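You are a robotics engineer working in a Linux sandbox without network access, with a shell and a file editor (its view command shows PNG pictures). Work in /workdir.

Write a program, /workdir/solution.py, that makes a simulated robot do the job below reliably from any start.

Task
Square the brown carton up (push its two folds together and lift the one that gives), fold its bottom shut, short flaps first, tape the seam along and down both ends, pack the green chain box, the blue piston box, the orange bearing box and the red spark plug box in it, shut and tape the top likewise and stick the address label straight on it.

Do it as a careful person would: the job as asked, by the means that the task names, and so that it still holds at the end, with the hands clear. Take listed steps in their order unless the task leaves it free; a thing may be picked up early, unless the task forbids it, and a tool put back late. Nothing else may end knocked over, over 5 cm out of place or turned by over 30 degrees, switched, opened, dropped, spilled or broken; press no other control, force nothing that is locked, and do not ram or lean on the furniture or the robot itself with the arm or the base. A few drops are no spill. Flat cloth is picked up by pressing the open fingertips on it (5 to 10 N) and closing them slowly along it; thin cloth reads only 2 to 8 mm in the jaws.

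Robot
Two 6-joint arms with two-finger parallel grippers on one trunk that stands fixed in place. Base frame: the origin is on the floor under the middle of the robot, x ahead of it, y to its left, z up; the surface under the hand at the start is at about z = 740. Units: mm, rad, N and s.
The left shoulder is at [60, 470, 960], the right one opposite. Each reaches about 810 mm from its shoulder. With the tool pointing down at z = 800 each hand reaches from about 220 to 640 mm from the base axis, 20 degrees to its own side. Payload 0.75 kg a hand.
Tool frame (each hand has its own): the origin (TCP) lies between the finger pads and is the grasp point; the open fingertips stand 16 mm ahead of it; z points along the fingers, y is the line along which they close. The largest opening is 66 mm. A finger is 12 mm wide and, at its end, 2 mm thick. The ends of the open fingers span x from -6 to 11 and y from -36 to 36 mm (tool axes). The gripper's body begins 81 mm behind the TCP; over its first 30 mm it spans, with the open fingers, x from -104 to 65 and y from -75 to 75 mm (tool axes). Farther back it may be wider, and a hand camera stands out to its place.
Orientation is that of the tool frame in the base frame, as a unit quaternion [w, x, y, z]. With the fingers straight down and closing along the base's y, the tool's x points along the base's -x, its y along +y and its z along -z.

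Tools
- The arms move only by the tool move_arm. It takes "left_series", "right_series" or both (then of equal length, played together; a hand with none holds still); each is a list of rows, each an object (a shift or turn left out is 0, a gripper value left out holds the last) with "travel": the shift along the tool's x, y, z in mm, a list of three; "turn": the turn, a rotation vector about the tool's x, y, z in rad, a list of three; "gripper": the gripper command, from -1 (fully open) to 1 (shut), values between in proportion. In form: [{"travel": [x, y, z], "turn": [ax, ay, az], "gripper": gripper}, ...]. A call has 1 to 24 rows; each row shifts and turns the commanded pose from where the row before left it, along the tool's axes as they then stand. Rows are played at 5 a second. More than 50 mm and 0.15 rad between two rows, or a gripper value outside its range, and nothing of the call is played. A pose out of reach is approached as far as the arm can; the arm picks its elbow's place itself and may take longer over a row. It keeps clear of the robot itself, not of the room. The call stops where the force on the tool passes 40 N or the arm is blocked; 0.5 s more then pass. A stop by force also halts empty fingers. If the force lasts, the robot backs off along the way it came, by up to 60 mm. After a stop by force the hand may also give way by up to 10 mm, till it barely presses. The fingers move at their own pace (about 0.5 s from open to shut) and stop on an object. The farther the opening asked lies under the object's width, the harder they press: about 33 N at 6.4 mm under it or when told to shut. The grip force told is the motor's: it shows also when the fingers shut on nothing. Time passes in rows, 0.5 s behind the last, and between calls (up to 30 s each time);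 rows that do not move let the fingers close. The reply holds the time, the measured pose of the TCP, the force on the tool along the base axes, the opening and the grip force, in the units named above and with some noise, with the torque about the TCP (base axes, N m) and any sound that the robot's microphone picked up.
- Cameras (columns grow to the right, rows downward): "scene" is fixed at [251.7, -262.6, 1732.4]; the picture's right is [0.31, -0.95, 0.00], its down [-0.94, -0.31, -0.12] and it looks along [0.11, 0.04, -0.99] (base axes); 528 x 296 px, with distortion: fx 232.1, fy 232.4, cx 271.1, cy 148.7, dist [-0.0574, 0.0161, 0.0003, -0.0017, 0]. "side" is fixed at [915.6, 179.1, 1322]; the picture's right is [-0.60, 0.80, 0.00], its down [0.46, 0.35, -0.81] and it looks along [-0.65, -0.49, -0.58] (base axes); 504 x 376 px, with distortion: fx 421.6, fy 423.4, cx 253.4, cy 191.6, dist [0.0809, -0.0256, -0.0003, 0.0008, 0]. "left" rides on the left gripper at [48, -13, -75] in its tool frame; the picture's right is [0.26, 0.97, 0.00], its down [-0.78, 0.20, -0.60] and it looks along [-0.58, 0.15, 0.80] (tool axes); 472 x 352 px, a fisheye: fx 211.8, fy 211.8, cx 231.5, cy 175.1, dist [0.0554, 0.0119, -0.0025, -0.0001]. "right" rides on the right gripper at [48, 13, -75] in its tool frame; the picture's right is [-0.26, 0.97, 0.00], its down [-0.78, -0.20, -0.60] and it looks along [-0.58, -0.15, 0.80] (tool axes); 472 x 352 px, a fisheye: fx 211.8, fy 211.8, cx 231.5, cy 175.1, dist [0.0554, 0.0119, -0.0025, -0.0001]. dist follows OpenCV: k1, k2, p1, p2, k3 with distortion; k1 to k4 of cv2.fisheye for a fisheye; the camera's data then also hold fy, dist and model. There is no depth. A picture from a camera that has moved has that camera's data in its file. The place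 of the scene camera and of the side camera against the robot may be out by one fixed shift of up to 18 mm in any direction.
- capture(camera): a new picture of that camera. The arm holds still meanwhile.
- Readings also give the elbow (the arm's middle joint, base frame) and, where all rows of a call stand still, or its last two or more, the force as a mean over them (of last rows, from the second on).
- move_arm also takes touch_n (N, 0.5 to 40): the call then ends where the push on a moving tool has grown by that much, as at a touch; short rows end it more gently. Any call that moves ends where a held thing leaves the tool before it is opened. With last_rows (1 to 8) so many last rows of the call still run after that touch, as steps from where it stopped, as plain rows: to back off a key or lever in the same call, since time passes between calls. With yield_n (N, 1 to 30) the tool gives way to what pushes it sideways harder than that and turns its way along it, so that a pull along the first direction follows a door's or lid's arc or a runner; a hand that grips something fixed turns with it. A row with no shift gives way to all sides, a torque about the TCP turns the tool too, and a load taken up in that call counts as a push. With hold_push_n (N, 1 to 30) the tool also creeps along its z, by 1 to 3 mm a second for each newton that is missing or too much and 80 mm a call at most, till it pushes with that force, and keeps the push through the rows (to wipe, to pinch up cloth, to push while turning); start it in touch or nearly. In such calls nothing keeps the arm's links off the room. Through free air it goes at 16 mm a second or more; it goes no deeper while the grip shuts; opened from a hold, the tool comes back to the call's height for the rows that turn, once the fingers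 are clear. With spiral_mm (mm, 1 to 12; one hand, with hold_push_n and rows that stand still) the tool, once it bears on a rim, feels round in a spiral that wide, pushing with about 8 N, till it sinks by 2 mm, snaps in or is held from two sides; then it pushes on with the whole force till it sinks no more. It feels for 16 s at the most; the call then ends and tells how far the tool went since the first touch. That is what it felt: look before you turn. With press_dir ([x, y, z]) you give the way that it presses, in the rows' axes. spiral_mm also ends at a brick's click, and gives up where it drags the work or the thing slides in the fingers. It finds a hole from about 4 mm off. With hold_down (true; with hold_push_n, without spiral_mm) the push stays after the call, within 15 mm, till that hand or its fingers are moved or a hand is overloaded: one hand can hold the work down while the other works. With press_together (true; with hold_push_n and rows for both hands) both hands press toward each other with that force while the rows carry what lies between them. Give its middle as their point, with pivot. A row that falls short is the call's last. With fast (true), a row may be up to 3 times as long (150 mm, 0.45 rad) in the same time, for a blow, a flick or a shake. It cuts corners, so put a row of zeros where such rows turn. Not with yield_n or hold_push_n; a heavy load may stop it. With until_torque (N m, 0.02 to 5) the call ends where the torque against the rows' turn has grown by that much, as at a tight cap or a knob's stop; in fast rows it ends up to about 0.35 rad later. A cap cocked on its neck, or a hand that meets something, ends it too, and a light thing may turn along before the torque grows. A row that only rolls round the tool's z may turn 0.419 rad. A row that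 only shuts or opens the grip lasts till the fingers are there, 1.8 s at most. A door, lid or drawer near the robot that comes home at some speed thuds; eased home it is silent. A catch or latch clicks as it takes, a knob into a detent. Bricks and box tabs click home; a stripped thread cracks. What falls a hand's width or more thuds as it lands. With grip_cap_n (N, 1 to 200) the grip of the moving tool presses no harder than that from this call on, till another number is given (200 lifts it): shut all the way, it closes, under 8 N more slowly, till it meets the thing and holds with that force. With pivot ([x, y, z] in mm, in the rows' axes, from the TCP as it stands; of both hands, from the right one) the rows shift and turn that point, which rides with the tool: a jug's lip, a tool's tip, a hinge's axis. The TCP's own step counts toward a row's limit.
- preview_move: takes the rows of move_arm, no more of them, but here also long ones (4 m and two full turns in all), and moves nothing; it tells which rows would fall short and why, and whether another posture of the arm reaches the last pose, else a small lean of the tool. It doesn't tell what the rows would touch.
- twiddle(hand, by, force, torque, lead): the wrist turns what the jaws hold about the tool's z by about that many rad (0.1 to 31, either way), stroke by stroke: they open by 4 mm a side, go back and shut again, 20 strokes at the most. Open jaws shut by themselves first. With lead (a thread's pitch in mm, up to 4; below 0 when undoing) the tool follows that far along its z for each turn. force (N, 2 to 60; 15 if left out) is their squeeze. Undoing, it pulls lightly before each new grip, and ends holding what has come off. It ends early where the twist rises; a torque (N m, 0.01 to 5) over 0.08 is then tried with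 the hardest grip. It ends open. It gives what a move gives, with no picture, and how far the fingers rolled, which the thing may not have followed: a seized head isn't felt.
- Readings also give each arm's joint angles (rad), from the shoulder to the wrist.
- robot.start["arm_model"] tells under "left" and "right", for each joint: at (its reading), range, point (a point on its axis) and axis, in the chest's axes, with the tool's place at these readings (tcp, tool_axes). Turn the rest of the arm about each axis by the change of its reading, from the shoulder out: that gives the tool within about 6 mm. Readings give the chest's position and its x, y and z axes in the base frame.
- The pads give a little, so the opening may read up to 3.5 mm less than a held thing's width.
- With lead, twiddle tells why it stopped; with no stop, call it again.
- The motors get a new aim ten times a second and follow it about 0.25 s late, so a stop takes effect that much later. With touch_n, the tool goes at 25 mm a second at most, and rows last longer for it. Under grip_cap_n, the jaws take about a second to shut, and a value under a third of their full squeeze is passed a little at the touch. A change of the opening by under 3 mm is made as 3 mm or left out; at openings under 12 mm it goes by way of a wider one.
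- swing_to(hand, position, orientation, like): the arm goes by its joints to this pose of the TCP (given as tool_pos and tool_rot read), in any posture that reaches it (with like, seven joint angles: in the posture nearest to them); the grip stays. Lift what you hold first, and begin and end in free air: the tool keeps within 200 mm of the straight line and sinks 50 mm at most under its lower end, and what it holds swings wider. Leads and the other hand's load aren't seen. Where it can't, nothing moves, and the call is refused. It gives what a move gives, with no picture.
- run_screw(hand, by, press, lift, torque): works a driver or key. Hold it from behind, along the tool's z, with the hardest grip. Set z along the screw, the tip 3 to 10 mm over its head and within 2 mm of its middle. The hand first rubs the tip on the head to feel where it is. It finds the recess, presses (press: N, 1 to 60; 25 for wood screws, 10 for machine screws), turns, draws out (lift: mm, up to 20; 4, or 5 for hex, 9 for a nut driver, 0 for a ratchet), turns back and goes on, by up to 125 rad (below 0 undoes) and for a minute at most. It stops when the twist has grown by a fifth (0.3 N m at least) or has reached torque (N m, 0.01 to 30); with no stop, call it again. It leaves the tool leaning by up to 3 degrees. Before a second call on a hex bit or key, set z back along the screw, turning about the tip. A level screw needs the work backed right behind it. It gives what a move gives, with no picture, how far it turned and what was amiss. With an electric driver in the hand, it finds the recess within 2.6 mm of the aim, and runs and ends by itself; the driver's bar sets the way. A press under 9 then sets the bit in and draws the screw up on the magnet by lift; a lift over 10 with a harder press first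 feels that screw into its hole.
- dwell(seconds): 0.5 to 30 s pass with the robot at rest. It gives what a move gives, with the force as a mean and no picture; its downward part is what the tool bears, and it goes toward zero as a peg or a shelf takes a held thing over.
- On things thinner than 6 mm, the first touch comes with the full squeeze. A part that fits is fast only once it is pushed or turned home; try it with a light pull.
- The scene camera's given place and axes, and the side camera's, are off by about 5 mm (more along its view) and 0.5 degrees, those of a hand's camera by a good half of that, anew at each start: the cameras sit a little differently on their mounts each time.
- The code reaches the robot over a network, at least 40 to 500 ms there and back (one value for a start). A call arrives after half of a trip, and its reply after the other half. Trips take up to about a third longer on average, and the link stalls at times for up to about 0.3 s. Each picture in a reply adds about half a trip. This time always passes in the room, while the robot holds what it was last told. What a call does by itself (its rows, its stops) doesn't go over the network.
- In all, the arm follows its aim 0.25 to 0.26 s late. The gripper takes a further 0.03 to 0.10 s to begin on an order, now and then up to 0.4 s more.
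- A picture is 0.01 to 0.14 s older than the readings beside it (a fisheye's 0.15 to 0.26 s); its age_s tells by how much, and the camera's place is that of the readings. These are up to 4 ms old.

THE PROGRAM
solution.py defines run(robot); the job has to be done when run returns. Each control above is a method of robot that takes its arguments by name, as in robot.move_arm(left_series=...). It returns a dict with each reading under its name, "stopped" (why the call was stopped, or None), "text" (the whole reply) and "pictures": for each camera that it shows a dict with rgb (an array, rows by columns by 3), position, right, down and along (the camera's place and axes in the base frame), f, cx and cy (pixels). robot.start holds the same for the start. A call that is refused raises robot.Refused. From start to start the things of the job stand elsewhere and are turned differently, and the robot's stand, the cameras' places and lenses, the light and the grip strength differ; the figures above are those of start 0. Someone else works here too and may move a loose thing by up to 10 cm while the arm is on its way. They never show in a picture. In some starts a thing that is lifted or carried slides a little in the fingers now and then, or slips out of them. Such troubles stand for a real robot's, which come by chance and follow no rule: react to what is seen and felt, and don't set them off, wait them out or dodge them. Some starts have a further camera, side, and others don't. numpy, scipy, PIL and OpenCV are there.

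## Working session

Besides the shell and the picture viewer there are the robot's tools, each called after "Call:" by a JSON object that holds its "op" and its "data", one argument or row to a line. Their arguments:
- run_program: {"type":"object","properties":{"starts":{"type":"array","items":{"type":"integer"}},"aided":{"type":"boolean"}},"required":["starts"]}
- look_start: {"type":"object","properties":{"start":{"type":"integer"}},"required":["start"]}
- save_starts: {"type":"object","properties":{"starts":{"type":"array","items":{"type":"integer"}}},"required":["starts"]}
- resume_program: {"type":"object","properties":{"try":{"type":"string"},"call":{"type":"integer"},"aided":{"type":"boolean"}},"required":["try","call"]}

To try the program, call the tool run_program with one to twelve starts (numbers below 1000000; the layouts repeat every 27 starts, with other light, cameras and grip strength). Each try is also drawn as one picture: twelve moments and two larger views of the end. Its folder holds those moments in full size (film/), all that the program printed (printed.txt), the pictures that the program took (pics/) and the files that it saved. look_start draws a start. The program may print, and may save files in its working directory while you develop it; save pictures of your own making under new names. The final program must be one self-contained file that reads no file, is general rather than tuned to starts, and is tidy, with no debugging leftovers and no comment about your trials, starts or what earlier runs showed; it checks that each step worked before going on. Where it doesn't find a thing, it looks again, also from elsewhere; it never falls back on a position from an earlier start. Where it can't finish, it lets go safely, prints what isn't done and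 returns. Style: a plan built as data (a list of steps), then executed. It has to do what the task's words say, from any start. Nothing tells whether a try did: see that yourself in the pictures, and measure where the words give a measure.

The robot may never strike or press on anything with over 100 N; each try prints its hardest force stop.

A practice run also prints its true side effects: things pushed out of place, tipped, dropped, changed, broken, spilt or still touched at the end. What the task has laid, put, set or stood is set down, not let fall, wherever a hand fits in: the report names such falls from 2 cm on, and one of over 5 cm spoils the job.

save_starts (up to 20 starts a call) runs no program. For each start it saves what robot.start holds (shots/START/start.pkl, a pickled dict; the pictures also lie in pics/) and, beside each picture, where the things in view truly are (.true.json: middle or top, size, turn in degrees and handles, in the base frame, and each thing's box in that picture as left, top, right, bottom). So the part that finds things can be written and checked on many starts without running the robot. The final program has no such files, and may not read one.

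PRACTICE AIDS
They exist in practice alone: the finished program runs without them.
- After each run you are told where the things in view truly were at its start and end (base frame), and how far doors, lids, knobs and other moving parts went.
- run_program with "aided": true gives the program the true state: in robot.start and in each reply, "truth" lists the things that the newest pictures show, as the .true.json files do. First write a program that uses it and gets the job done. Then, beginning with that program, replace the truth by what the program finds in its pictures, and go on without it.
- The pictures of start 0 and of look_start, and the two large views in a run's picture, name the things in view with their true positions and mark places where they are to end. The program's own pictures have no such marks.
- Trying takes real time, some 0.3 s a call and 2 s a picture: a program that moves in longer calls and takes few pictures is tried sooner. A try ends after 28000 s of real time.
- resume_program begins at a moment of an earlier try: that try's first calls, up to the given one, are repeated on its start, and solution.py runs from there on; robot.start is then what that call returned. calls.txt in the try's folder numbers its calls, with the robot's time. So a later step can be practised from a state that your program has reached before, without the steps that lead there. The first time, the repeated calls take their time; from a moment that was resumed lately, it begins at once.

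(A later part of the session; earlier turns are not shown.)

```bash
cd /workdir; cat dev/src/7_steps.py | head -520
```

```text
# ---------------------------------------------------------------- steps: finding things and handling boxes

def level(T):
    """The pose on the table that lies under this one."""
    return on_table(*T[:2, 3], bearing(T[:3, 0]))


def station_at(edge):
    """Where the carton is to stand so that both arms reach it, if the table's front edge lies so far off."""
    beyond = max(0, edge - 292)
    return on_table(385 + beyond, -110 + 0.35 * beyond, 150 - 0.14 * beyond)


def survey(bench):
    """Calibrates both arms on pictures of the table, and finds everything on it."""
    views = bench.sweep()
    for arm in bench.arms:
        learn_camera(arm, views)
    calibration = Calibration(bench.arms, views)
    calibration.refine((12, 6, 3, 1.5))
    for thing in bench.loose:
        thing.find(views, taken=bench.taken(thing))
    calibration.refine((3, 2, 1.5, 1), [thing.solids()[0] for thing in bench.loose[1:] if thing.pose is not None])
    for arm in bench.arms:
        arm.aim = arm.reading + arm.zero
    bench.edge = table_edge(views)
    bench.spots = table_spots(views, bench.edge)
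    if not bench.leaflet.find(views):
        bench.leaflet.pose = on_table(bench.edge + 390, -140, 0)
    lost = [t for t in bench.loose if t.pose is None or not t.find(views, 15, bench.taken(t))]
    if lost:
        views = bench.sweep(50)
        for thing in lost:
            require(thing.find(views, taken=bench.taken(thing)), "the %s is not to be seen" % thing.name)
    bench.station = station_at(bench.edge)


def approach(bench, arm, thing, hold, distance):
    """Brings the open hand before a thing and makes sure of its place. hold() is the tool's pose in its frame."""
    for _ in range(4):
        grasp = hold()
        bench.travel({arm: back(thing.pose @ grasp, distance)}, OPEN)
        if bench.confirm(thing, [bench.rig.look(arm)]):
            return grasp
    raise Trouble("the %s does not stay in its place" % thing.name)


def holds(box, tilt, offset=0):
    """The ways to take a box from above, in its frame; its middle lies by the offset along the tool's x."""
    height = box.parts[0][1][2]
    for turn, sense in product(range(0, 360, box.period), (1, -1) if tilt else (1,)):
        toward = heading(turn)
        yield tip((max(5, height - 26) + tilt / 10) * Z - offset * toward, leaning(toward, tilt), x=sense * toward)


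def width_of(box):
    return 2 * box.parts[0][1][1]


def jaws_for(box):
    return min(OPEN, width_of(box) + 22)


def room_to_take(bench, arm, box, T):
    """How much room an arm has to take a box, or to leave it, with its tool at T."""
    way = [back(T, distance) for distance in (105, 0, 35, 70)] + [shift(T, 45 * Z)]
    room = ease(arm, way, bench.solids(box), jaws_for(box), Load())
    if room < 0:
        return room
    fingers = gaps(arm.balls(arm.solve(T), jaws_for(box))[:TIPS], bench.solids(box)[1:]).min()
    return min(room, 3 * fingers + 6)


def room_above(box, T, solids):
    """How much room a box has at T, and on its way up from there."""
    return gaps(np.vstack([filling(box.solids(shift(T, rise * Z)), 14) for rise in (0, 45, 90, 130)]), solids).min()


def pick(bench, arm, box, hold):
    """Takes a box off the table."""
    grasp = approach(bench, arm, box, hold, 105)
    T = box.pose @ grasp
    bench.move({arm: back(T, 45)}, {arm: jaws_for(box)}, step=20, settle=0)
    bench.move({arm: T}, step=9)
    bench.grip({arm: 0})
    require(any(abs(arm.width - size) < 5 for size in BOXES[box.name]), "the hand did not get the " + box.name)
    bench.held[arm], arm.load = box, Load(filling(box.solids(inverse(grasp)), 14))
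    box.grasp = shift(grasp, np.clip(arm.miss[2], -3, 6) * Z)
    exits = [shift(back(T, 15), 45 * Z + 20 * aside) for aside in (NONE, X, Y, -X, -Y)]
    exits = [T for T in exits if arm.solve(T) is not None] or [T]
    bench.move({arm: max(exits, key=lambda T: min(gaps(arm.balls(arm.solve(T)), bench.solids()[1:]).min(), 14))})
    require(arm.width > 14, "the %s slipped out of the hand" % box.name)


def release(bench, arm, opening):
    if arm.miss[2] > 14:
        bench.slide({arm: (arm.miss[2] - 4) * Z})
    bench.grip({arm: opening})
    arm.load = Load()
    bench.held.pop(arm, None)


def relay(bench, box, near, suits):
    """Moves a box, with whichever hand can, to the spot nearest to a point where it suits."""
    def placing(takes):
        solids = bench.solids(box)[1:]
        spots = bench.spots[gaps(np.pad(bench.spots + 15 * Z, ((0, 0), (0, 1))), solids) > width_of(box) / 2 + 14]
        for spot in spots[np.argsort(norm(spots - near))]:
            for (arm, hold), swing in product(takes, (0, -30, 30, -70, 70)):
                lean = bearing(-hold[:3, 2] if hold[2, 2] > -0.99 else hold[:3, 0])
                place = on_table(*spot[:2], bearing(arm.shoulder - spot) + swing - lean)
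                if (room_above(box, place, solids) > 16
                        and room_to_take(bench, arm, box, place @ hold) > 12 and suits(place)):
                    return arm, hold, place

    def plan(takes):
        rooms = [99 if box in bench.held.values() else room_to_take(bench, arm, box, box.pose @ hold)
                 for arm, hold in takes]
        for low, high in ((14, 999), (7, 14), (0, 7)):
            fitting = [take for take, room in zip(takes, rooms) if low < room <= high]
            found = fitting and placing(fitting)
            if found:
                return found
        raise Trouble("there is no place for the " + box.name)

    if box not in bench.held.values():
        options = [(arm, hold) for tilt in (0, 20, 32, 42, 52) for arm in bench.arms for hold in holds(box, tilt)]
        taker = plan(options)[0]
        pick(bench, taker, box, lambda: plan([option for option in options if option[0] is taker])[1])
    arm, hold, place = plan([(arm, box.grasp) for arm in bench.held])
    bench.travel({arm: shift(place @ hold, 45 * Z)})
    bench.move({arm: place @ hold}, step=9)
    require(arm.width > 14, "the %s slipped out of the hand" % box.name)
    box.pose = level(arm.at @ inverse(hold))
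    release(bench, arm, jaws_for(box))
    bench.move({arm: back(arm.goal, 70)}, step=18, settle=0)


def first_stand(bench):
    """Where the carton is stood up: the frame at the left end of its front wall."""
    return on_table(bench.station[0, 3] - 60, bench.station[1, 3] + 65, -90)


def clear_station(bench):
    """Moves boxes aside that lie where the carton is to be squared up or to stand."""
    zones = [solid(bench.station, (-LONG / 2, -SHORT / 2, -50), (LONG / 2, SHORT / 2, 99)),
             solid(first_stand(bench), (0, 0, -50), (310, SHORT, 99))]

    def room(box, T):
        return gaps(filling(box.solids(T), 8), zones).min()
    boxes = list(bench.boxes.values())
    in_way = [box for box in boxes if room(box, box.pose) < 12]
    others = [box for box in boxes if box not in in_way]
    course = drag_course(bench, in_way, others)
    in_way += [box for box in others if obstructs(bench, course[-1], box)]
    zones += [bench.flat.solids(T)[0] for T in course]
    for box in sorted(in_way, key=lambda box: -box.place[1]):
        relay(bench, box, box.place + 60 * Y - 30 * X,
              lambda T: room(box, T) > 20 and not obstructs(bench, course[-1], box, T))


# ---------------------------------------------------------------- steps: squaring the carton up

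def at_fold(flat, side, x, z, tilt, force=0, down=0):
    """Open fingertips against a fold of the flat carton; side is 1 for the fold that gives and -1 for the other."""
    outward = side * flat[:3, 0]
    T = tip(apply(flat, (x, 0, z)), leaning(outward, tilt), x=outward)
    return Aim(shift(T, 4 * T[:3, 0]), -force * outward - down * Z)


def beside(flat, z, down=0):
    """Both hands a little way off the folds."""
    return [at_fold(flat, side, 70 + side * 182, z, 20, down=down) for side in (-1, 1)]


def squeezing(flat, sinks=(0, 0)):
    """The legs of both hands' ways: to the folds, push, lift the one that gives, swing it up, and let it back."""
    def leg(z, tilt, x, height, force):
        return (at_fold(flat, -1, -100, z + sinks[0], tilt, force, force / 8),
                at_fold(flat, 1, x, height + sinks[1], 20, force))

    def arc(angle, tilt, force):
        return leg(2 + tilt / 12, tilt, 100 + 140 * cos(angle), 140 * sin(angle) - 4, force)
    return [[leg(3, 20, 240, 8, 0)], [leg(3, 20, 240, 8, 19)],
            [leg(3, 20, 240, 21, 19), leg(3, 20, 237, 40, 19), arc(22, 20, 18), arc(30, 20, 15), arc(40, 20, 12)],
            [arc(50, 32, 7), arc(60, 45, 5), arc(75, 45, 5), arc(90, 45, 5)],
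            [leg(6, 45, 150, 135, 0), leg(6, 45, 190, 135, 0)]]


def hooking(flat, shear=39):
    """The right hand's way under the upper bottom flap of the lying carton, and on up with it."""
    def hand(y, z, slope):
        T = pose((140 * cos(shear) + 5, y, z), axes(Y * cos(slope) - Z * sin(slope), x=X))
        return flat @ T
    top = 140 * sin(shear) + 2
    hook = [hand(-126, top + 50, 50), hand(-126, top + 13, 50), hand(-96, top + 14, 50)]
    return hook, [hand(-76, top + 42, 50), hand(-55, top + 72, 50)], [hand(-30, 262, 50), hand(-10, 272, 90)]


def workable(bench, flat, solids):
    """The least room that the hands have for squaring the carton and standing it up, if it lies so."""
    middle, near = apply(flat, (70, 0, 0))[0], apply(flat, [(-110, 0, 0), (250, 0, 0)])[:, 0].min()
    if min(middle - 60, near - 42) < bench.edge:
        return -99
    legs = sum(squeezing(flat), [beside(flat, 3)])
    rates = [lambda: ease(bench.left, [legs[i][0] for i in (0, 2, -1)], solids, OPEN, Load()),
             lambda: ease(bench.right, [legs[i][1] for i in (0, 2, 4, 11)], solids, OPEN, Load()),
             lambda: ease(bench.right, sum(hooking(flat), []), solids, OPEN, Load()) + 4,
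             lambda: gaps(filling(bench.flat.solids(flat), 20), solids[1:]).min() + 4,
             lambda: min(gaps(arm.balls(arm.solve(aim.pose), OPEN)[:TIPS], solids[1:]).min()
                         for arm, aim in zip(bench.arms, legs[0]))]
    least = 99
    for rate in rates:
        least = min(least, rate())
        if least < 0:
            break
    return least


def obstructs(bench, flat, box, T=None):
    """Whether a box would be in the way of the hands that square the carton up."""
    return workable(bench, flat, FIXTURES + box.solids(T)) < min(13, workable(bench, flat, FIXTURES))


def drag_course(bench, gone=(), movable=()):
    """The cheapest course on which to drag the flat carton to where it can be worked on. Moving a box costs, too."""
    start, outline = bench.flat.pose, filling(bench.flat.solids(pose()), 20)
    outline = outline[(np.abs(outline[:, :2] - (70, 0)) > (160, 110)).any(1)]
    middle, solids = apply(start, (70, 0, 0)), bench.solids(bench.flat, *gone)[1:]

    def askew(node):
        return max(0, abs(wrap(bench.flat.turn + 8 * node[2] + 88)) - 20)
    queue, done, fixed = [(0, (0, 0, 0), 0, [])], set(), bench.solids(bench.flat, *gone, *movable)
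    while queue and len(done) < 9000:
        cost, node, _, course = heapq.heappop(queue)
        if not node:
            return course
        if node in done:
            continue
        done.add(node)
        T = shift(about(middle, rz(8 * node[2])) @ start, (20 * node[0], 20 * node[1], 0))
        room = -99 if askew(node) else workable(bench, T, fixed)
        if room >= 4:
            extra = 120 * sum(obstructs(bench, T, box) for box in movable) + 20 * max(0, 13 - room)
            heapq.heappush(queue, (cost + extra, (), len(done), course + [T]))
        cost += 8 * max(0, 8 - gaps(moved(T, outline), solids).min()) - 2.5 * askew(node)
        for step in product((-1, 0, 1), repeat=3):
            following = tuple(np.add(node, step))
            if following not in done:
                entry = cost + 20 * norm(np.array(step)) + 2.5 * askew(following), following, len(done), course + [T]
                heapq.heappush(queue, entry)
    raise Trouble("there is no place to square the carton up")


def find_flat(bench):
    views = bench.observe(apply(bench.flat.pose, (70, 0, 0)), bench.arms[::-1], 200)
    if not bench.flat.find(views, 130):
        bench.search(bench.flat)


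def position_carton(bench):
    """Drags the flat carton under two fingertips until both hands can get at its folds."""
    arm, flat = bench.right, bench.flat
    for enough in (6, 3, 2, 1, 0):
        find_flat(bench)
        if workable(bench, flat.pose, bench.solids(flat)) > enough:
            return
        course, solids = drag_course(bench), bench.solids(flat)
        presses = [tip((100, 0, 8), leaning(toward, tilt), x=sense * toward)
                   for tilt in (0, 15, 30) for toward in (X, -Y, -X, Y) for sense in (1, -1)]
        press = best(presses, lambda P: ease(arm, [T @ P for T in course], solids, OPEN), what="drag the carton")
        bench.travel({arm: shift(course[0] @ press, 35 * Z), bench.left: bench.resting(bench.left)}, OPEN)
        bench.move({arm: [course[0] @ press, Aim(course[0] @ press, -8 * Z)]})
        bench.move({arm: [Aim(T @ press, -8 * Z) for T in course]}, step=9, turn=0.06)
        bench.move({arm: Aim(shift(arm.goal, -arm.miss * [1, 1, 0]), -8 * Z)})
        flat.pose = level(arm.at @ inverse(press))
        bench.slide({arm: 50 * Z})
    raise Trouble("the carton did not come to lie within reach")


def square_up(bench):
    """Pushes the two folds together and lifts the one that gives, which must be met at half its height."""
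    left, right = bench.arms
    flat = bench.flat.pose

    def follow(leg, step):
        bench.move(dict(zip(bench.arms, map(list, zip(*leg)))), step=step)
        return (right.miss - left.miss) @ flat[:3, 0]
    bench.travel(dict(zip(bench.arms, beside(flat, 40))), OPEN)
    follow([beside(flat, 0, 4)], 8)
    wanted = right.at[2, 3] + (3, 4.5, 2, 3)[bench.retry % 4]
    sinks = [np.clip(arm.miss[2] - 4.5, -7, 7) for arm in bench.arms]
    for _ in range(5):
        follow(squeezing(flat, sinks)[0], 5)
        if right.at[2, 3] > wanted - 0.7:
            break
        sinks[1] += min(wanted - right.at[2, 3], 2.5)
    _, push, lift, swing, let_back = squeezing(flat, sinks)
    require(follow(push, 5) > -22, "the fingertips slid over a fold")
    if follow(lift, 6) > 10:
        follow(lift[::-1] + push, 9)
        raise Trouble("the carton rose without opening")
    follow(swing, 9)
    follow(let_back, 9)
    bench.slide({left: 60 * Z - 40 * flat[:3, 0], right: 50 * Z + 30 * flat[:3, 0]}, step=20, settle=0)
    bench.loose.remove(bench.flat)
    try:
        bench.locate(*[lying(flat, shear) for shear in (39, 35, 43, 30, 48, 4)])
        require(bench.carton.shear > 20, "the carton is still flat")
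    except Trouble:
        bench.loose.append(bench.flat)
        bench.carton = None
        raise


def stand_up(bench):
    """Lifts the lying carton by a bottom flap and stands it on its top flaps."""
    arm, carton = bench.right, bench.carton
    if carton.stands:
        return
    flat = carton.pose @ inverse(lying(pose(), carton.shear).pose)
    hook, rise, lift = hooking(flat, carton.shear)
    bench.travel({arm: shift(hook[0], 15 * Z), bench.left: bench.resting(bench.left)}, OPEN)
    bench.move({arm: hook + rise}, step=13)
    bench.grip({arm: 0})
    bench.move({arm: lift[0]}, step=16)
    require(1 < arm.width < 5, "the hand did not get the flap")
    across = SHORT * heading(carton.shear)
    T = first_stand(bench) @ pose((LONG / 2 + 4, 0, 222) + across, axes(-Z, x=X))
    bench.coming = Carton(first_stand(bench) @ pose(LONG / 2 * X + across / 2), carton.shear + 3)
    bench.move({arm: [lift[1], shift(T, 50 * Z), shift(T, 15 * Z)]}, step=20)
    bench.move({arm: shift(T, -4 * Z)}, step=6)
    require(1 < arm.width < 5, "the flap slipped out of the hand")
    release(bench, arm, 40)
    bench.slide({arm: 70 * Z}, step=18, settle=0)
    bench.locate(bench.coming)


def overfold_walls(bench):
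    """Holds the long flaps, and bends the carton past square so that its creases stay square."""
    left, right = bench.arms
    carton = bench.carton
    corner = carton.pose @ pose(-LONG / 2 * X - SHORT / 2 * heading(carton.shear))

    def hands(shear, rise):
        points = [(45, 0, 0), (LONG - 45, 0, 0) + SHORT * heading(shear)]
        return {arm: corner @ pose(point + (224 + rise) * Z, axes(leaning(side * X, 35), x=-side * X))
                for arm, point, side in zip(bench.arms, np.array(points), (-1, 1))}

    def course(*stages):
        return {arm: [hands(*stage)[arm] for stage in stages] for arm in bench.arms}
    bench.travel(hands(carton.shear, 60), 44)
    bench.move(hands(carton.shear, 0))
    bench.grip({left: 0, right: 0})
    require(all(1 < arm.width < 6 for arm in bench.arms), "the hands did not get the flaps")
    bench.coming = Carton(corner @ pose((LONG / 2, SHORT / 2, 0)), 85)
    bench.move(course((carton.shear, 50), *[(shear, 50) for shear in (60, 75, 90, 105, 120, 135, 151)]), step=18)
    require(all(1 < arm.width < 6 for arm in bench.arms), "a flap slipped out of the hand")
    bench.move(course(*[(shear, 50) for shear in (140, 125, 110, 90)], (90, 0)), step=16)
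    bench.grip({left: 30, right: 30})
    bench.slide({left: 55 * Z, right: 55 * Z}, step=18, settle=0)
    bench.locate(bench.coming)
    require(bench.carton.shear > 75, "the carton sprang back")


def carry_to_station(bench):
    """Takes the open carton by a long flap and sets it at the work place, unless it stands there."""
    arm, carton = bench.right, bench.carton.facing(bench.station[:3, 0])
    target, lift = replace(carton, pose=bench.station), 20 if carton.rim == ON_FLAPS else 3
    far, turn = apart(carton.pose, target.pose)
    if far < 15 and turn < 0.1 or min(carton.long) > 80:
        return

    def course(i, sense):
        grasp = pose(R=rx(-carton.flaps[i])) @ pose(51 * Z, axes(-Z, x=sense * X))
        start, end = carton.hinges()[i] @ grasp, target.hinges()[i] @ grasp
        carrying = [shift(between(start, end, k), lift * Z) for k in (0, 0.5, 1)]
        return [back(start, 60), start, *carrying, end, back(end, 65)]
    way = best([course(i, sense) for i in (2, 0) for sense in (-1, 1)],
               lambda way: ease(arm, way, bench.solids(bench.carton)), what="carry the carton")
    bench.travel({arm: way[0], bench.left: bench.resting(bench.left)}, 40)
    bench.move({arm: way[1]})
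    bench.grip({arm: 0})
    require(1 < arm.width < 6, "the hand did not get the flap")
    bench.move({arm: way[2:-1]}, step=14)
    bench.grip({arm: 30})
    bench.move({arm: way[-1]}, step=18, settle=0)
    bench.locate(target)


# ---------------------------------------------------------------- steps: folding flaps

# A stroke folds the long or the short flaps. Shut fingers push with their edge; open jaws straddle the flap and
# push with a pad, which does not slide on the card. The hands lean outward, swung by an angle each. The rows
# give the flap's angle, the fingertip's distance from the hinge and from the flap's outer face, the tilts of the
# left and the right hand, and the force on the flap.
Stroke = namedtuple("Stroke", "long jaws swings start fold leave")
SPREADING = Stroke(True, 0, (32, 0), (0, 100, -40, 42, 20, 0),
                   [(0, 50, -36, 40, 20, 0), (-20, 52, -18, 38, 20, -3), (-40, 52, -8, 32, 20, -5),
                    (-60, 52, -4, 30, 20, -7), (-78, 52, -2, 30, 20, -7)],
                   [(-60, 52, -4, 30, 20, 0), (-40, 52, -8, 32, 20, 0), (-20, 55, -22, 38, 20, 0),
                    (0, 100, -20, 42, 20, 0)])
CREASING = Stroke(False, 28, (0, -45), (0, 100, 22, 30, 27, 0),
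                  [(0, 64, 22, 30, 27, 0), (0, 54, 6, 30, 27, 0), (15, 54, 3, 30, 27, 4), (35, 54, 3, 30, 27, 4),
                   (60, 54, 3, 30, 27, 4), (78, 54, 3, 30, 27, 4)],
                  [(45, 54, 8, 30, 27, 0), (15, 70, 10, 30, 27, 0), (0, 100, 14, 30, 27, 0)])
TUCKING = Stroke(False, 0, (0, -55), (0, 100, 14, 30, 27, 0),
                 [(25, 56, 14, 30, 36, 0), (50, 54, 6, 25, 32, 2), (75, 50, 4, 20, 19, 6), (100, 46, 2, 15, 6, 6),
                  (120, 46, 2, 12, 0, 6), (140, 48, 2, 10, 0, 7), (165, 48, 2, 5, 0, 9)],
                 [(140, 48, 6, 10, 0, 0), (120, 46, 6, 12, 0, 0), (100, 46, 6, 15, 0, 0), (75, 50, 8, 20, 12, 0),
                  (20, 110, 0, 25, 20, 0)])
SHUTTING = Stroke(True, -34, (45, 45), (-37, 105, 15, 50, 50, 0),
                  [(-37, 52, 15, 50, 50, 0), (-35, 52, 3, 50, 50, 0), (-20, 52, 3, 50, 50, 2), (0, 52, 3, 50, 50, 3),
                   (25, 52, 3, 50, 50, 5), (50, 52, 3, 50, 50, 6), (70, 50, 3, 50, 50, 8), (90, 47, 2, 50, 50, 9)],
                  [(60, 50, 8, 50, 50, 0), (35, 54, 14, 50, 50, 0), (10, 100, 14, 50, 50, 0)])


def fold(bench, stroke):
    """Folds two opposite flaps at once, one with each hand, so that their forces cancel."""
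    hinges = bench.carton.hinges()[0 if stroke.long else 1::2]

    def aim(i, angle, reach, gap, left_tilt, right_tilt, force):
        flap, inward = hinges[i] @ pose(R=rx(-angle)), hinges[i][:3, 1]
        facing = {"y": np.sign(stroke.jaws) * inward} if stroke.jaws else {"x": inward}
        fingers = (leaning(rz(stroke.swings[i]) @ -inward, (left_tilt, right_tilt)[i] + more)
                   for more in (0, 3, 6, 10, 15, 20))
        poses = (tip(apply(flap, (0, -gap, reach)), z, **facing) @ pose(stroke.jaws / 2 * Y) for z in fingers)
        return Aim(best(poses, lambda T: ease(bench.arms[i], T, FIXTURES), 8, "fold the flaps"), force * flap[:3, 1])

    def ways(rows):
        return {arm: [aim(i, *row) for row in rows] for i, arm in enumerate(bench.arms)}
    bench.travel(ways([stroke.start]), abs(stroke.jaws))
    bench.move(ways(stroke.fold), step=11)
    bench.move(ways(stroke.leave), step=16, settle=0)


def spread_long_flaps(bench):
    carton = bench.carton
    if max(carton.long) > -26:
        fold(bench, SPREADING)
        bench.locate(carton.folded(long=-42), carton)
    require(max(bench.carton.long) < -20, "the long flaps did not stay open")


def fold_short_flaps(bench):
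    carton = replace(bench.carton, shear=88)
    if min(carton.short) < 40:
        fold(bench, CREASING)
    fold(bench, TUCKING)
    bench.locate(carton.folded(short=89), carton)
    require(bench.carton.shear > 76, "the carton went out of square")
    require(min(bench.carton.short) > 76, "the short flaps did not stay down")


def fold_long_flaps(bench):
    carton = replace(bench.carton, shear=90)
    fold(bench, SHUTTING)
    bench.locate(carton.folded(long=47), carton)
    require(min(bench.carton.long) > 30, "the long flaps did not fold over")


# ---------------------------------------------------------------- steps: taping

GUN_GRASP = pose((-52, -18, 29), axes(-Z, x=X))
GUN_HANGING = pose((-65.4, -20.3, 25.3), ry(-50) @ axes(-Z, x=X))  # the tool, once the handle rests on the palm
ROLLER = np.array([141.5, -50.5, 29])

# The roller's course: its place along the seam and over the rim, the gun's slope, and the push along and upward.
HOVER = [(-128, 28, -12, 0, 0)]
FAR_END = [[(-135, -33, -12, 0, 0), (-116, -33, -12, 0, 0), (-96, -29, -12, 6, 1)], [(-96, 8, -12, 6, 2)]]
FAR_CORNER = [(-100, 24, -12, 4, 2), (-106, 40, -12, 0, 1), (-96, 40, -10, 0, 0)]
SEAM = [[(-96, 20, -10, 0, -7)], [(-55, 18, -3, 2, -7)], [(-15, 18, 0, 2, -7)], [(25, 18, 0, 2, -7)]]
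NEAR_CORNER = [[(55, 18, 10, 1, -7), (86, 18, 25, 0, -7)], [(86, 17, 50, 0, -7), (86, 16, 72, 0, -8)],
               [(110, 16, 74, 0, -7)]]
NEAR_END = [[(128, 14, 76, 0, 0), (128, 7, 76, 0, 0)], [(118, 7, 76, 0, 0), (106, 10, 76, -5, 0)],
            [(105, -8, 76, -6, 0), (105, -28, 74, -6, 0)]]
CUTTING = [[(110, -30, 55, -5, 0), (116, -32, 35, -4, 0), (130, -32, 25, 0, 0)],
           [(170, -20, 25, 0, 0), (185, 70, 20, 0, 0)]]


def take_gun(bench):
    """Lifts the gun in a light grip, so that it swings nose down until its handle rests on the palm."""
    arm, gun = bench.right, bench.gun

    def room(grasp):
        return ease(arm, [back(gun.pose @ grasp, distance) for distance in (280, 130, 0)], FIXTURES, OPEN)
    grasps = [GUN_GRASP @ pose(R=rz(twist)) for twist in (0, -4, 4, -8, 8, -12, 12)]
    grasp = approach(bench, arm, gun, lambda: best(grasps, room, 7, "take the tape gun"), 130)
    T = gun.pose @ grasp
    bench.move({arm: [back(T, 50), T]}, step=14)
    bench.grip({arm: 0}, grip_cap_n=12)
    require(17 < arm.width < 26, "the hand did not get the tape gun")
    bench.gun_place = gun.pose if bench.gun_place is None else bench.gun_place
    held = inverse(GUN_HANGING)
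    bench.held[arm] = gun
    arm.load = Load(filling(gun.solids(held)), 3.5, apply(held, (20, -5, 29)), apply(held, ROLLER))
    bench.slide({arm: 280 * Z}, step=15, settle=3)
    bench.grip({arm: 0}, grip_cap_n=200)
    require(17 < arm.width < 26, "the tape gun slipped out of the hand")


def rolling(carton, rows, side=0):
    """The right hand's aims for rows of the roller's course."""
    aims = []
    for x, z, slope, along, upward in rows:
        handle = Z * cos(slope) + carton.along * sin(slope)
        R = axes(carton.across, x=-handle)
        aims.append(Aim(pose(carton.point(x, side, z) - R @ ROLLER, R) @ GUN_HANGING,
                        along * carton.along + upward * Z))
    return aims


def seam_in(view, carton):
    """The shut carton, shifted and turned onto the seam that a view from its end shows, bare or under tape."""
    poses = [carton.pose @ pose(y * Y, rz(turn)) for y, turn in product(np.arange(-16, 17), np.arange(-9, 9.5, 0.5))]

    def along(kind, y):
        line = [(x, y, carton.rim + 6) for x in range(-70, 96, 5)]
        return sample(view.looks(kind), view.project(np.array([apply(T, line) for T in poses]))).mean(1)
    band = along("orange", -21) + along("orange", 21) - along("orange", -27) - along("orange", 27)
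```

```bash
cd /workdir; sed -n '520,860p' dev/src/7_steps.py; cat dev/src/8_plan.py
```

```text
    band = along("orange", -21) + along("orange", 21) - along("orange", -27) - along("orange", 27)
    return replace(carton, pose=poses[(along("crack", 0) + band / 2).argmax()])


def steer(bench):
    """The left hand's camera sees the seam and the roller: returns the track that brings the one over the other."""
    view, arm = bench.rig.look(bench.left), bench.right
    carton = seam_in(view, bench.carton)
    x, y, z = apply(inverse(carton.pose) @ arm.at, arm.load.nose)
    sides = np.arange(-70, 71)
    grid = apply(carton.pose, [[(x, side, z + rise) for side in sides] for rise in range(-4, 24, 2)])
    band = np.r_[-np.ones(12), np.ones(47), -np.ones(12)] / 47
    scores = np.convolve(sample(view.looks("orange"), view.project(grid)).mean(0), band, "same")
    print('      steer x%.0f z%.0f model %.0f seen %.0f k%.2f seam'%(x,z-carton.rim,y,sides[scores.argmax()],scores.max()),(inverse(bench.carton.pose)@carton.pose)[1,3].round(1),round(bearing(carton.along)-bearing(bench.carton.along),1))
    require(scores.max() > 0.25, "the tape gun's roller is not to be seen")
    return replace(carton, pose=shift(carton.pose, (y - sides[scores.argmax()]) * carton.across))


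def tape_seam(bench):
    """Runs the tape up the far end, along the seam and down the near end, while the left hand holds the carton."""
    left, right = bench.arms
    carton, sounds = bench.carton, bench.rig.sounds

    def on_seam(x, z, force=0):
        return Aim(tip(carton.point(x, 0, z), leaning(carton.along, 42), x=carton.along), -force * Z)

    def aside(toward):
        return [Aim(tip(carton.point(-30, y, z), leaning(toward, 50), x=-toward), -force * Z)
                for y, z, force in ((-80, 50, 0), (-50, 30, 0), (-50, 6, 0), (-50, 6, 18))]
    pressing = best([aside(rz(swing) @ -carton.across) for swing in (25, 32, 39, 46, 53)],
                    lambda way: ease(left, way, FIXTURES), what="hold the carton")
    bench.travel({left: on_seam(70, 90)}, OPEN)
    bench.move({left: [on_seam(70, 50), on_seam(70, 25, 10)]}, step=10, settle=0)
    bench.move({left: on_seam(70, 8, 18)}, {left: 50}, step=6)
    require(left.miss[2] < 12, "the long flaps did not go down")
    bench.carton = carton = carton.folded(90, 90)
    bench.travel({right: rolling(carton, HOVER)})
    bench.move({right: rolling(steer(bench), HOVER)})
    track = steer(bench)
    sounds.clear()
    for leg in FAR_END:
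        bench.move({right: rolling(track, leg)}, step=8)
    require("rip" in sounds, "the tape did not take on the far end")
    for leg in [FAR_CORNER, *SEAM]:
        bench.move({right: rolling(track, leg)}, step=8)
        track = steer(bench)
    bench.move({left: on_seam(85, 35)}, step=10, settle=0)
    bench.slide({left: 20 * carton.along - 120 * carton.across}, grips={left: 0}, step=25, settle=0)
    bench.travel({left: pressing[0]}, 0)
    bench.move({left: pressing[1:]})
    for leg in NEAR_CORNER + NEAR_END:
        bench.move({right: rolling(track, leg, -3)}, step=8)
    for leg in CUTTING:
        bench.move({right: rolling(track, leg)}, step=12)
    bench.move({left: pressing[0]}, step=15, settle=0)
    bench.rest(left)


def return_gun(bench):
    arm, gun, home = bench.right, bench.gun, bench.gun_place

    def lowering(place):
        """The gun's nose meets the table first, and then its handle comes down."""
        return [shift(place @ about((140, 0, 0), ry(35 * (1 - k))) @ between(GUN_HANGING, GUN_GRASP, k),
                      3 * k * Z - 6 * place[:3, 0]) for k in np.linspace(0, 1, 5)]
    if arm not in bench.held:
        take_gun(bench)
    places = [home @ pose(R=rz(twist)) for twist in (0, -4, 4, -8, 8, -12, 12)]
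    place = best(places, lambda T: ease(arm, lowering(T), FIXTURES, load=Load()), 7, "put the tape gun down")
    way = lowering(place)
    bench.travel({arm: shift(way[0], 110 * Z)})
    bench.move({arm: way[0]}, step=15)
    arm.load = arm.load._replace(weight=0)
    bench.move({arm: way[1:]})
    release(bench, arm, OPEN)
    gun.pose = place
    bench.slide({arm: 130 * Z}, step=22)
    bench.confirm(gun, [bench.rig.look(arm)])
    far, turn = apart(home, gun.pose)
    require(far < 32 and turn < 0.4, "the tape gun does not lie where it was")


def inspect_tape(bench):
    """Looks at the carton from both ends, and makes sure that the tape runs along the seam and down the ends."""
    carton = bench.carton
    views = [view for arm, end in ((bench.right, -1), (bench.left, 1))
             for view in bench.observe(carton.point(end * 100, 0, 0), [arm], 150, bearing(end * carton.along))]
    bench.carton = carton = likeliest(views, [carton]).carton
    parts = {"the far end": ([(-104, z) for z in range(-28, -5, 3)], views[:1]),
             "the seam": ([(x, 6) for x in range(-92, 93, 4)], views),
             "the near end": ([(104, z) for z in range(-28, -5, 3)], views[1:])}
    tape_cover(views, carton)
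    for name, (course, seeing) in parts.items():
        grid = np.array([[carton.point(x, y, z) for y in range(-16, 17, 2)] for x, z in course])
        cover = np.max([sample(view.looks("orange"), view.project(grid)).mean(1) for view in seeing], 0)
        require(np.sum(cover < 0.3) < 2, "tape is missing on " + name)


# ---------------------------------------------------------------- steps: turning over, packing and labelling

def turn_over(bench):
    """Clamps the carton between a fingertip and two, lifts it and rolls it upright about the clamp."""
    left, right = bench.arms
    if bench.carton.rim == ON_BOTTOM:
        return
    bench.locate(bench.carton)
    bench.coming = Carton(bench.station, rim=ON_BOTTOM)
    start = shift(bench.carton.pose, 106 * Z)
    high, end = shift(bench.station, 185 * Z) @ pose(R=rz(20)), shift(bench.station, 68 * Z)

    def roller(frame, roll, lead, gap=0):
        Q, slope = ry(-roll - lead), 30 * cos(roll)
        return frame @ tip((0, 74 + gap, 0), Q @ (-Y * cos(slope) - Z * sin(slope)), y=Q @ X)

    def room(lead):
        stages = [(start, 0), *[(high, roll) for roll in range(0, 181, 30)], (end, 180)]
        return ease(right, [roller(frame, roll, lead) for frame, roll in stages], FIXTURES, 60)
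    lead = best((10, 18, 26), room, what="turn the carton over")

    def hands(frame, roll, force=0, gap=0):
        across, toward = frame[:3, 1], heading(90)
        pivot = tip(apply(frame, (0, -74 - gap, 0)), leaning(toward, 55), x=toward)
        return Aim(pivot, force * across), Aim(roller(frame, roll, lead, gap), -force * across)

    def go(*stages, **manner):
        bench.move(dict(zip(bench.arms, map(list, zip(*[hands(*stage) for stage in stages])))), **manner)

    def clamped():
        span = apply(right.at, 16 * Z) - apply(left.at, 16 * Z)
        return abs(norm(span) - 148) < 14
    first = hands(shift(start, 15 * Z), 0, gap=45)
    left.opening = 0
    bench.travel({left: first[0]}, 0)
    bench.travel({right: first[1]}, 60)
    go((start, 0, 0, 20), (start, 0), (start, 0, 10), step=10, settle=2)
    go((shift(start, 60 * Z), 0, 10), (high, 0, 10), step=10)
    require(clamped(), "the hands did not get the carton between them")
    go(*[(high, roll, 10) for roll in range(15, 181, 15)], step=10)
    require(clamped(), "the carton slipped out from between the hands")
    go((shift(end, 50 * Z), 180, 10), (end, 180, 10), step=10)
    go((end, 180, 0), (shift(end, 10 * Z), 180, 0, 40), step=12, settle=0)
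    bench.locate(bench.coming)


def push_carton(bench, offset):
    """Pushes the open carton, from inside, to stand at an offset from the station."""
    arm = bench.right
    for _ in range(3):
        carton, target = bench.carton, shift(bench.station, offset)
        if norm(carton.pose[:3, 3] - target[:3, 3]) < 14 and apart(carton.pose, target)[1] < 0.12:
            return
        side = np.sign((target[:3, 3] - carton.pose[:3, 3]) @ carton.across)

        def course(sense):
            def hand(T, y, z):
                return T @ tip((0, side * y, z), leaning(-side * Y, 6), x=sense * Y)
            return [hand(carton.pose, 57, 175), hand(carton.pose, 57, 78), hand(carton.pose, 66, 78),
                    hand(target, 66, 78), hand(target, 57, 78), hand(target, 57, 175)]
        way = best([course(side), course(-side)], lambda way: ease(arm, way, bench.solids(carton), OPEN))
        bench.travel({arm: way[0]}, OPEN)
        bench.move({arm: way[1:3]}, step=14, settle=0)
        bench.move({arm: way[3:5]}, step=9)
        bench.move({arm: way[5]}, step=20, settle=0)
        bench.locate(replace(carton, pose=target))
    raise Trouble("the carton did not go where it was pushed")


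def lies_inside(carton, view, box):
    """Whether a view from above shows the box in the carton."""
    pixels = view.project(apply(carton.pose, level_grid((-96, 97), (-66, 67), 60, 3)))
    colour = cv2.GaussianBlur(view.looks(box.name.split()[0]), (0, 0), 1.5)
    share = 9 * np.sum((sample(colour, pixels) > 0.75) & view.shows(pixels)) / np.prod(BOXES[box.name][:2])
    print('   inside %s %.2f'%(box.name,share))
    return share > 0.08


def pack(bench, name, turns, x, offset, floor):
    """Sets a box into the carton, its middle at x, with the tool's x axis at one of these turns."""
    arm, box = bench.right, bench.boxes[name]

    def taking(T):
        options = list(holds(box, 0, offset))
        rates = [room_to_take(bench, arm, box, T @ hold) for hold in options]
        near = [abs(wrap(bearing((T @ hold)[:3, 0]) - bearing(arm.shoulder - T[:3, 3]))) for hold in options]
        return max(zip(rates, options, near), key=lambda option: min(option[0], 12) - option[2] / 100)[:2]

    def hold():
        room, grasp = taking(box.pose)
        require(room > 0, "the %s has come to lie out of reach" % name)
        return grasp

    def handy(T):
        return min(taking(T)[0], room_above(box, T, bench.carton.solids()) - 6)

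    def setting():
        """The tool's poses over the carton, and with the box in its place."""
        carton, height = bench.carton, box.grasp[2, 3]
        options = [carton.pose @ pose((x, 0, floor + height + 3) - offset * heading(turn), axes(-Z, x=heading(turn)))
                   for turn in turns]
        options = [T for T in options if arm.solve(T) is not None]
        require(options, "the carton stands out of reach")
        T = min(options, key=lambda T: np.abs(arm.solve(T) - arm.aim).sum())
        return shift(T, (182 - floor) * Z), T
    if bench.retry and lies_inside(bench.carton, bench.observe(bench.carton.point(0, 0, 0), [arm], 170)[0], box):
        bench.loose.remove(box)
        return
    if handy(box.pose) < 8:
        relay(bench, box, bench.station[:3, 3] + 60 * Y, lambda T: handy(T) > 14)
    pick(bench, arm, box, hold)
    bench.travel({arm: setting()[0]})
    bench.check_carton(arm)
    above, T = setting()
    bench.travel({arm: above})
    bench.move({arm: T})
    require(arm.width > 14, "the %s slipped out of the hand" % name)
    require(arm.miss[2] < 10, "the %s did not go down into its place" % name)
    release(bench, arm, arm.width + 11)
    bench.move({arm: shift(above, -15 * Z)}, step=16, settle=0)
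    require(lies_inside(bench.carton, bench.rig.look(arm), box), "the %s is not to be seen in the carton" % name)
    bench.loose.remove(box)


def laying(carton, grasp, x, z):
    """The left tool's pose with the label lying along the carton's top, its held end at x and raised by z."""
    return pose(carton.point(x, 0, z), carton.pose[:3, :3] @ rz(180) @ ry(-10) @ grasp[:3, :3])


def on_feeder(view, label):
    """Whether a view shows the label still lying on its feeder."""
    pixels = view.project(apply(label.pose, level_grid((-25, 55), (-30, 31), label.height, 4)))
    print('   feeder %.2f'%sample(view.looks("white"), pixels).mean())
    return sample(view.looks("white"), pixels).mean() > 0.35


def take_label(bench):
    """Pinches the label's overhanging end with the left hand, and draws it off its feeder."""
    arm, label = bench.left, bench.label
    if arm in bench.held:
        return
    bench.locate(bench.carton)

    def room(grasp):
        T = label.pose @ grasp
        return min(ease(arm, [back(T, 90), T], bench.solids(label), 24),
                   ease(arm, [laying(bench.carton, grasp, 54, z) for z in (80, 12)], bench.solids(bench.carton), 0))
    require(any(bench.confirm(label, bench.observe(apply(label.pose, (-20, 0, 75)), [arm], 130)) for _ in range(4)),
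            "the label does not stay in its place")
    grasps = [pose((-57, 0, 77), rz(swing) @ axes(X * cos(30) - Z * sin(30), y=sense * Z))
              for swing in (0, -15, 15, -30) for sense in (1, -1)]
    label.grasp = best(grasps, room, what="take the label")
    T, inward = label.pose @ label.grasp, label.pose[:3, 0]
    bench.travel({arm: back(T, 90)}, OPEN)
    require(replace(label).find([bench.rig.look(arm)], 25), "the label is no longer where it was")
    bench.move({arm: shift(T, 3 * Z - 50 * inward)}, {arm: 24}, step=15)
    bench.move({arm: T}, step=10)
    bench.grip({arm: 0})
    bench.held[arm] = label
    bench.move({arm: [shift(T, rise * Z - out * inward) for rise, out in ((15, 30), (75, 90), (150, 90))]}, step=8)
    if on_feeder(bench.rig.look(arm), label):
        release(bench, arm, OPEN)
        raise Trouble("the hand did not get the label")


def stick_label(bench):
    """Lays the label on the carton with the left hand, where the right one presses it on."""
    left, right = bench.arms
    grasp = bench.label.grasp

    def dab(x, z, force=0):
        along = bench.carton.along
        return Aim(tip(bench.carton.point(x, 0, z), leaning(-along, 15), x=along), -force * Z)
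    bench.travel({left: laying(bench.carton, grasp, 54, 86)})
    bench.check_carton(left)
    carton = bench.carton
    bench.travel({left: laying(carton, grasp, 54, 86)})
    bench.move({left: laying(carton, grasp, 54, 12)}, step=8)
    bench.travel({right: dab(-35, 56)}, 45)
    bench.move({right: [dab(-35, 6), dab(-35, 6, 8)]}, step=10, settle=3)
    release(bench, left, 12)
    bench.move({left: laying(carton, grasp, 94, 18)}, step=6, settle=0)
    bench.slide({left: 40 * carton.along + 80 * Z}, step=20, settle=0)
    bench.rest(left)
    for x in (-50, -15, 10, 30, 48):
        bench.move({right: [shift(right.goal, 14 * Z), dab(x, 20), dab(x, 6, 8)]}, step=10, settle=2)
    bench.slide({right: 60 * Z}, step=20, settle=0)


def inspect_label(bench):
    views, label = bench.locate(bench.carton), stuck_label(ON_BOTTOM + 6)
    label.pose = bench.carton.pose
    require(label.find(views, 50), "the label is not to be seen on the carton")
    x, y, _ = apply(inverse(bench.carton.pose), label.place)
    turn = wrap(label.turn - bearing(bench.carton.along), 180)
    print("The label lies %.0f mm along and %.0f mm across from the middle, turned by %.0f degrees." % (x, y, turn))
    require(abs(x) < 44 and abs(y) < 34 and abs(turn) < 8, "the label does not lie straight on the top")


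def clear_hands(bench):
    bench.rest(*bench.arms)


# ---------------------------------------------------------------- steps: recovering

def withdraw(bench):
    """After a mishap: notes what has left the hands, lets go of card and backs off."""
    for arm, thing in list(bench.held.items()):
        if thing is not bench.label and (arm.emptied or arm.width < 10):
            thing.pose = on_table(*apply(arm.at, arm.load.balls[:, :3].mean(0))[:2], thing.turn)
            release(bench, arm, 30)
    free = [arm for arm in bench.arms if arm not in bench.held]
    bench.move({arm: arm.at for arm in bench.arms}, settle=0)
    bench.grip({arm: min(OPEN, arm.width + 20) for arm in free}, grip_cap_n=200)
    for arm in bench.arms:
        T = arm.goal
        home = unit((arm.shoulder - T[:3, 3]) * [1, 1, 0])
        ways = [shift(T, rise * Z + out * home) for rise, out in ((90, 0), (90, 30), (60, 40), (30, 50))]
        way = next((way for way in ways if ease(arm, [T, way], FIXTURES[1:]) > -1), None)
        if way is not None and T[2, 3] < TABLE + 300 + 150 * (arm in bench.held):
            bench.move({arm: way}, step=15, settle=0)
    bench.rest(*free)


def empty_hands(bench):
    """Puts down the gun or a box. The label stays in the hand, as it would stick."""
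    for thing in list(bench.held.values()):
        if thing is bench.gun:
            return_gun(bench)
        elif thing is not bench.label:
            relay(bench, thing, thing.place, lambda T: True)


def refind_carton(bench):
    carton = bench.carton
    if carton:
        sprung = [carton.folded(long=48)] if min(carton.long) > 80 else []
        bench.locate(carton, *sprung, *filter(None, [bench.coming]))


# ---------------------------------------------------------------- the plan

# After a mishap in a step, the work is taken up again so many steps back. If a step fails for good, the work
# ends there, unless the later steps can do without it.
Step = namedtuple("Step", "what action arguments back vital", defaults=[(), 0, True])
TRIES = 4
ASIDE = (-25, -150, 0)


def closing(side):
    return [Step("set the carton at the work place to shut its " + side, carry_to_station),
            Step("spread the %s long flaps" % side, spread_long_flaps, back=1),
            Step("fold the %s short flaps" % side, fold_short_flaps, back=2),
            Step("fold the %s long flaps" % side, fold_long_flaps, back=3),
            Step("have the carton in place to tape its " + side, carry_to_station),
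            Step("take the tape gun for the " + side, take_gun),
            Step("tape the %s seam" % side, tape_seam, back=2),
            Step("put the tape gun back after the " + side, return_gun, vital=False),
            Step("inspect the %s tape" % side, inspect_tape, back=4, vital=False)]


PLAN = [Step("find the things", survey),
        Step("clear a place to work", clear_station),
        Step("bring the flat carton within reach", position_carton, back=1),
        Step("square the carton up", square_up, back=1),
        Step("stand it on its top flaps", stand_up),
        Step("bend it past square", overfold_walls),
        *closing("bottom"),
        Step("turn the carton upright", turn_over),
        Step("set the upright carton at the work place", carry_to_station),
        Step("spread the long flaps for packing", spread_long_flaps, back=1),
        Step("push the carton aside", push_carton, [ASIDE]),
        Step("pack the orange bearing box", pack, ["orange bearing box", [0], 43, 13, 8]),
        Step("pack the blue piston box", pack, ["blue piston box", [180], -14, -6, 8]),
        Step("pack the green chain box", pack, ["green chain box", [90, 270], -3, 0, 50]),
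        Step("pack the red spark plug box", pack, ["red spark plug box", [90, 270], -2, 0, 72]),
        Step("push the carton back", push_carton, [(0, 0, 0)], vital=False),
        *closing("top"),
        Step("take the address label", take_label),
        Step("stick the address label on", stick_label, back=1),
        Step("inspect the address label", inspect_label, vital=False),
        Step("take the hands clear", clear_hands)]

RECOVERY = [Step("back off", withdraw),
            Step("put down what the hands hold", empty_hands),
            Step("find the carton again", refind_carton)]


def attempt(bench, step):
    """Carries a step out, and tells whether it worked."""
    try:
        step.action(bench, *step.arguments)
    except (Trouble, bench.rig.robot.Refused) as trouble:
        print("Could not %s: %s." % (step.what, trouble))
        return False
    return True


def execute(bench, plan):
    """Works through the plan, and returns the steps that are left undone."""
    number, failures, skipped = 0, Counter(), []
    while number < len(plan):
        step, bench.retry, bench.coming = plan[number], failures[number], None
        if attempt(bench, step):
            number += 1
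            continue
        failures[number] += 1
        recovered = any(all(attempt(bench, remedy) for remedy in RECOVERY) for _ in range(TRIES))
        if recovered and failures[number] < TRIES:
            number = max(0, number - step.back)
        elif step.vital or bench.held:
            attempt(bench, plan[-1])
            break
        else:
            skipped.append(step)
            number += 1
    return skipped + plan[number:]


def run(robot):
    undone = execute(Bench(robot), PLAN)
    print("Not done: %s." % "; ".join(step.what for step in undone) if undone else "The carton is packed and labelled.")
```

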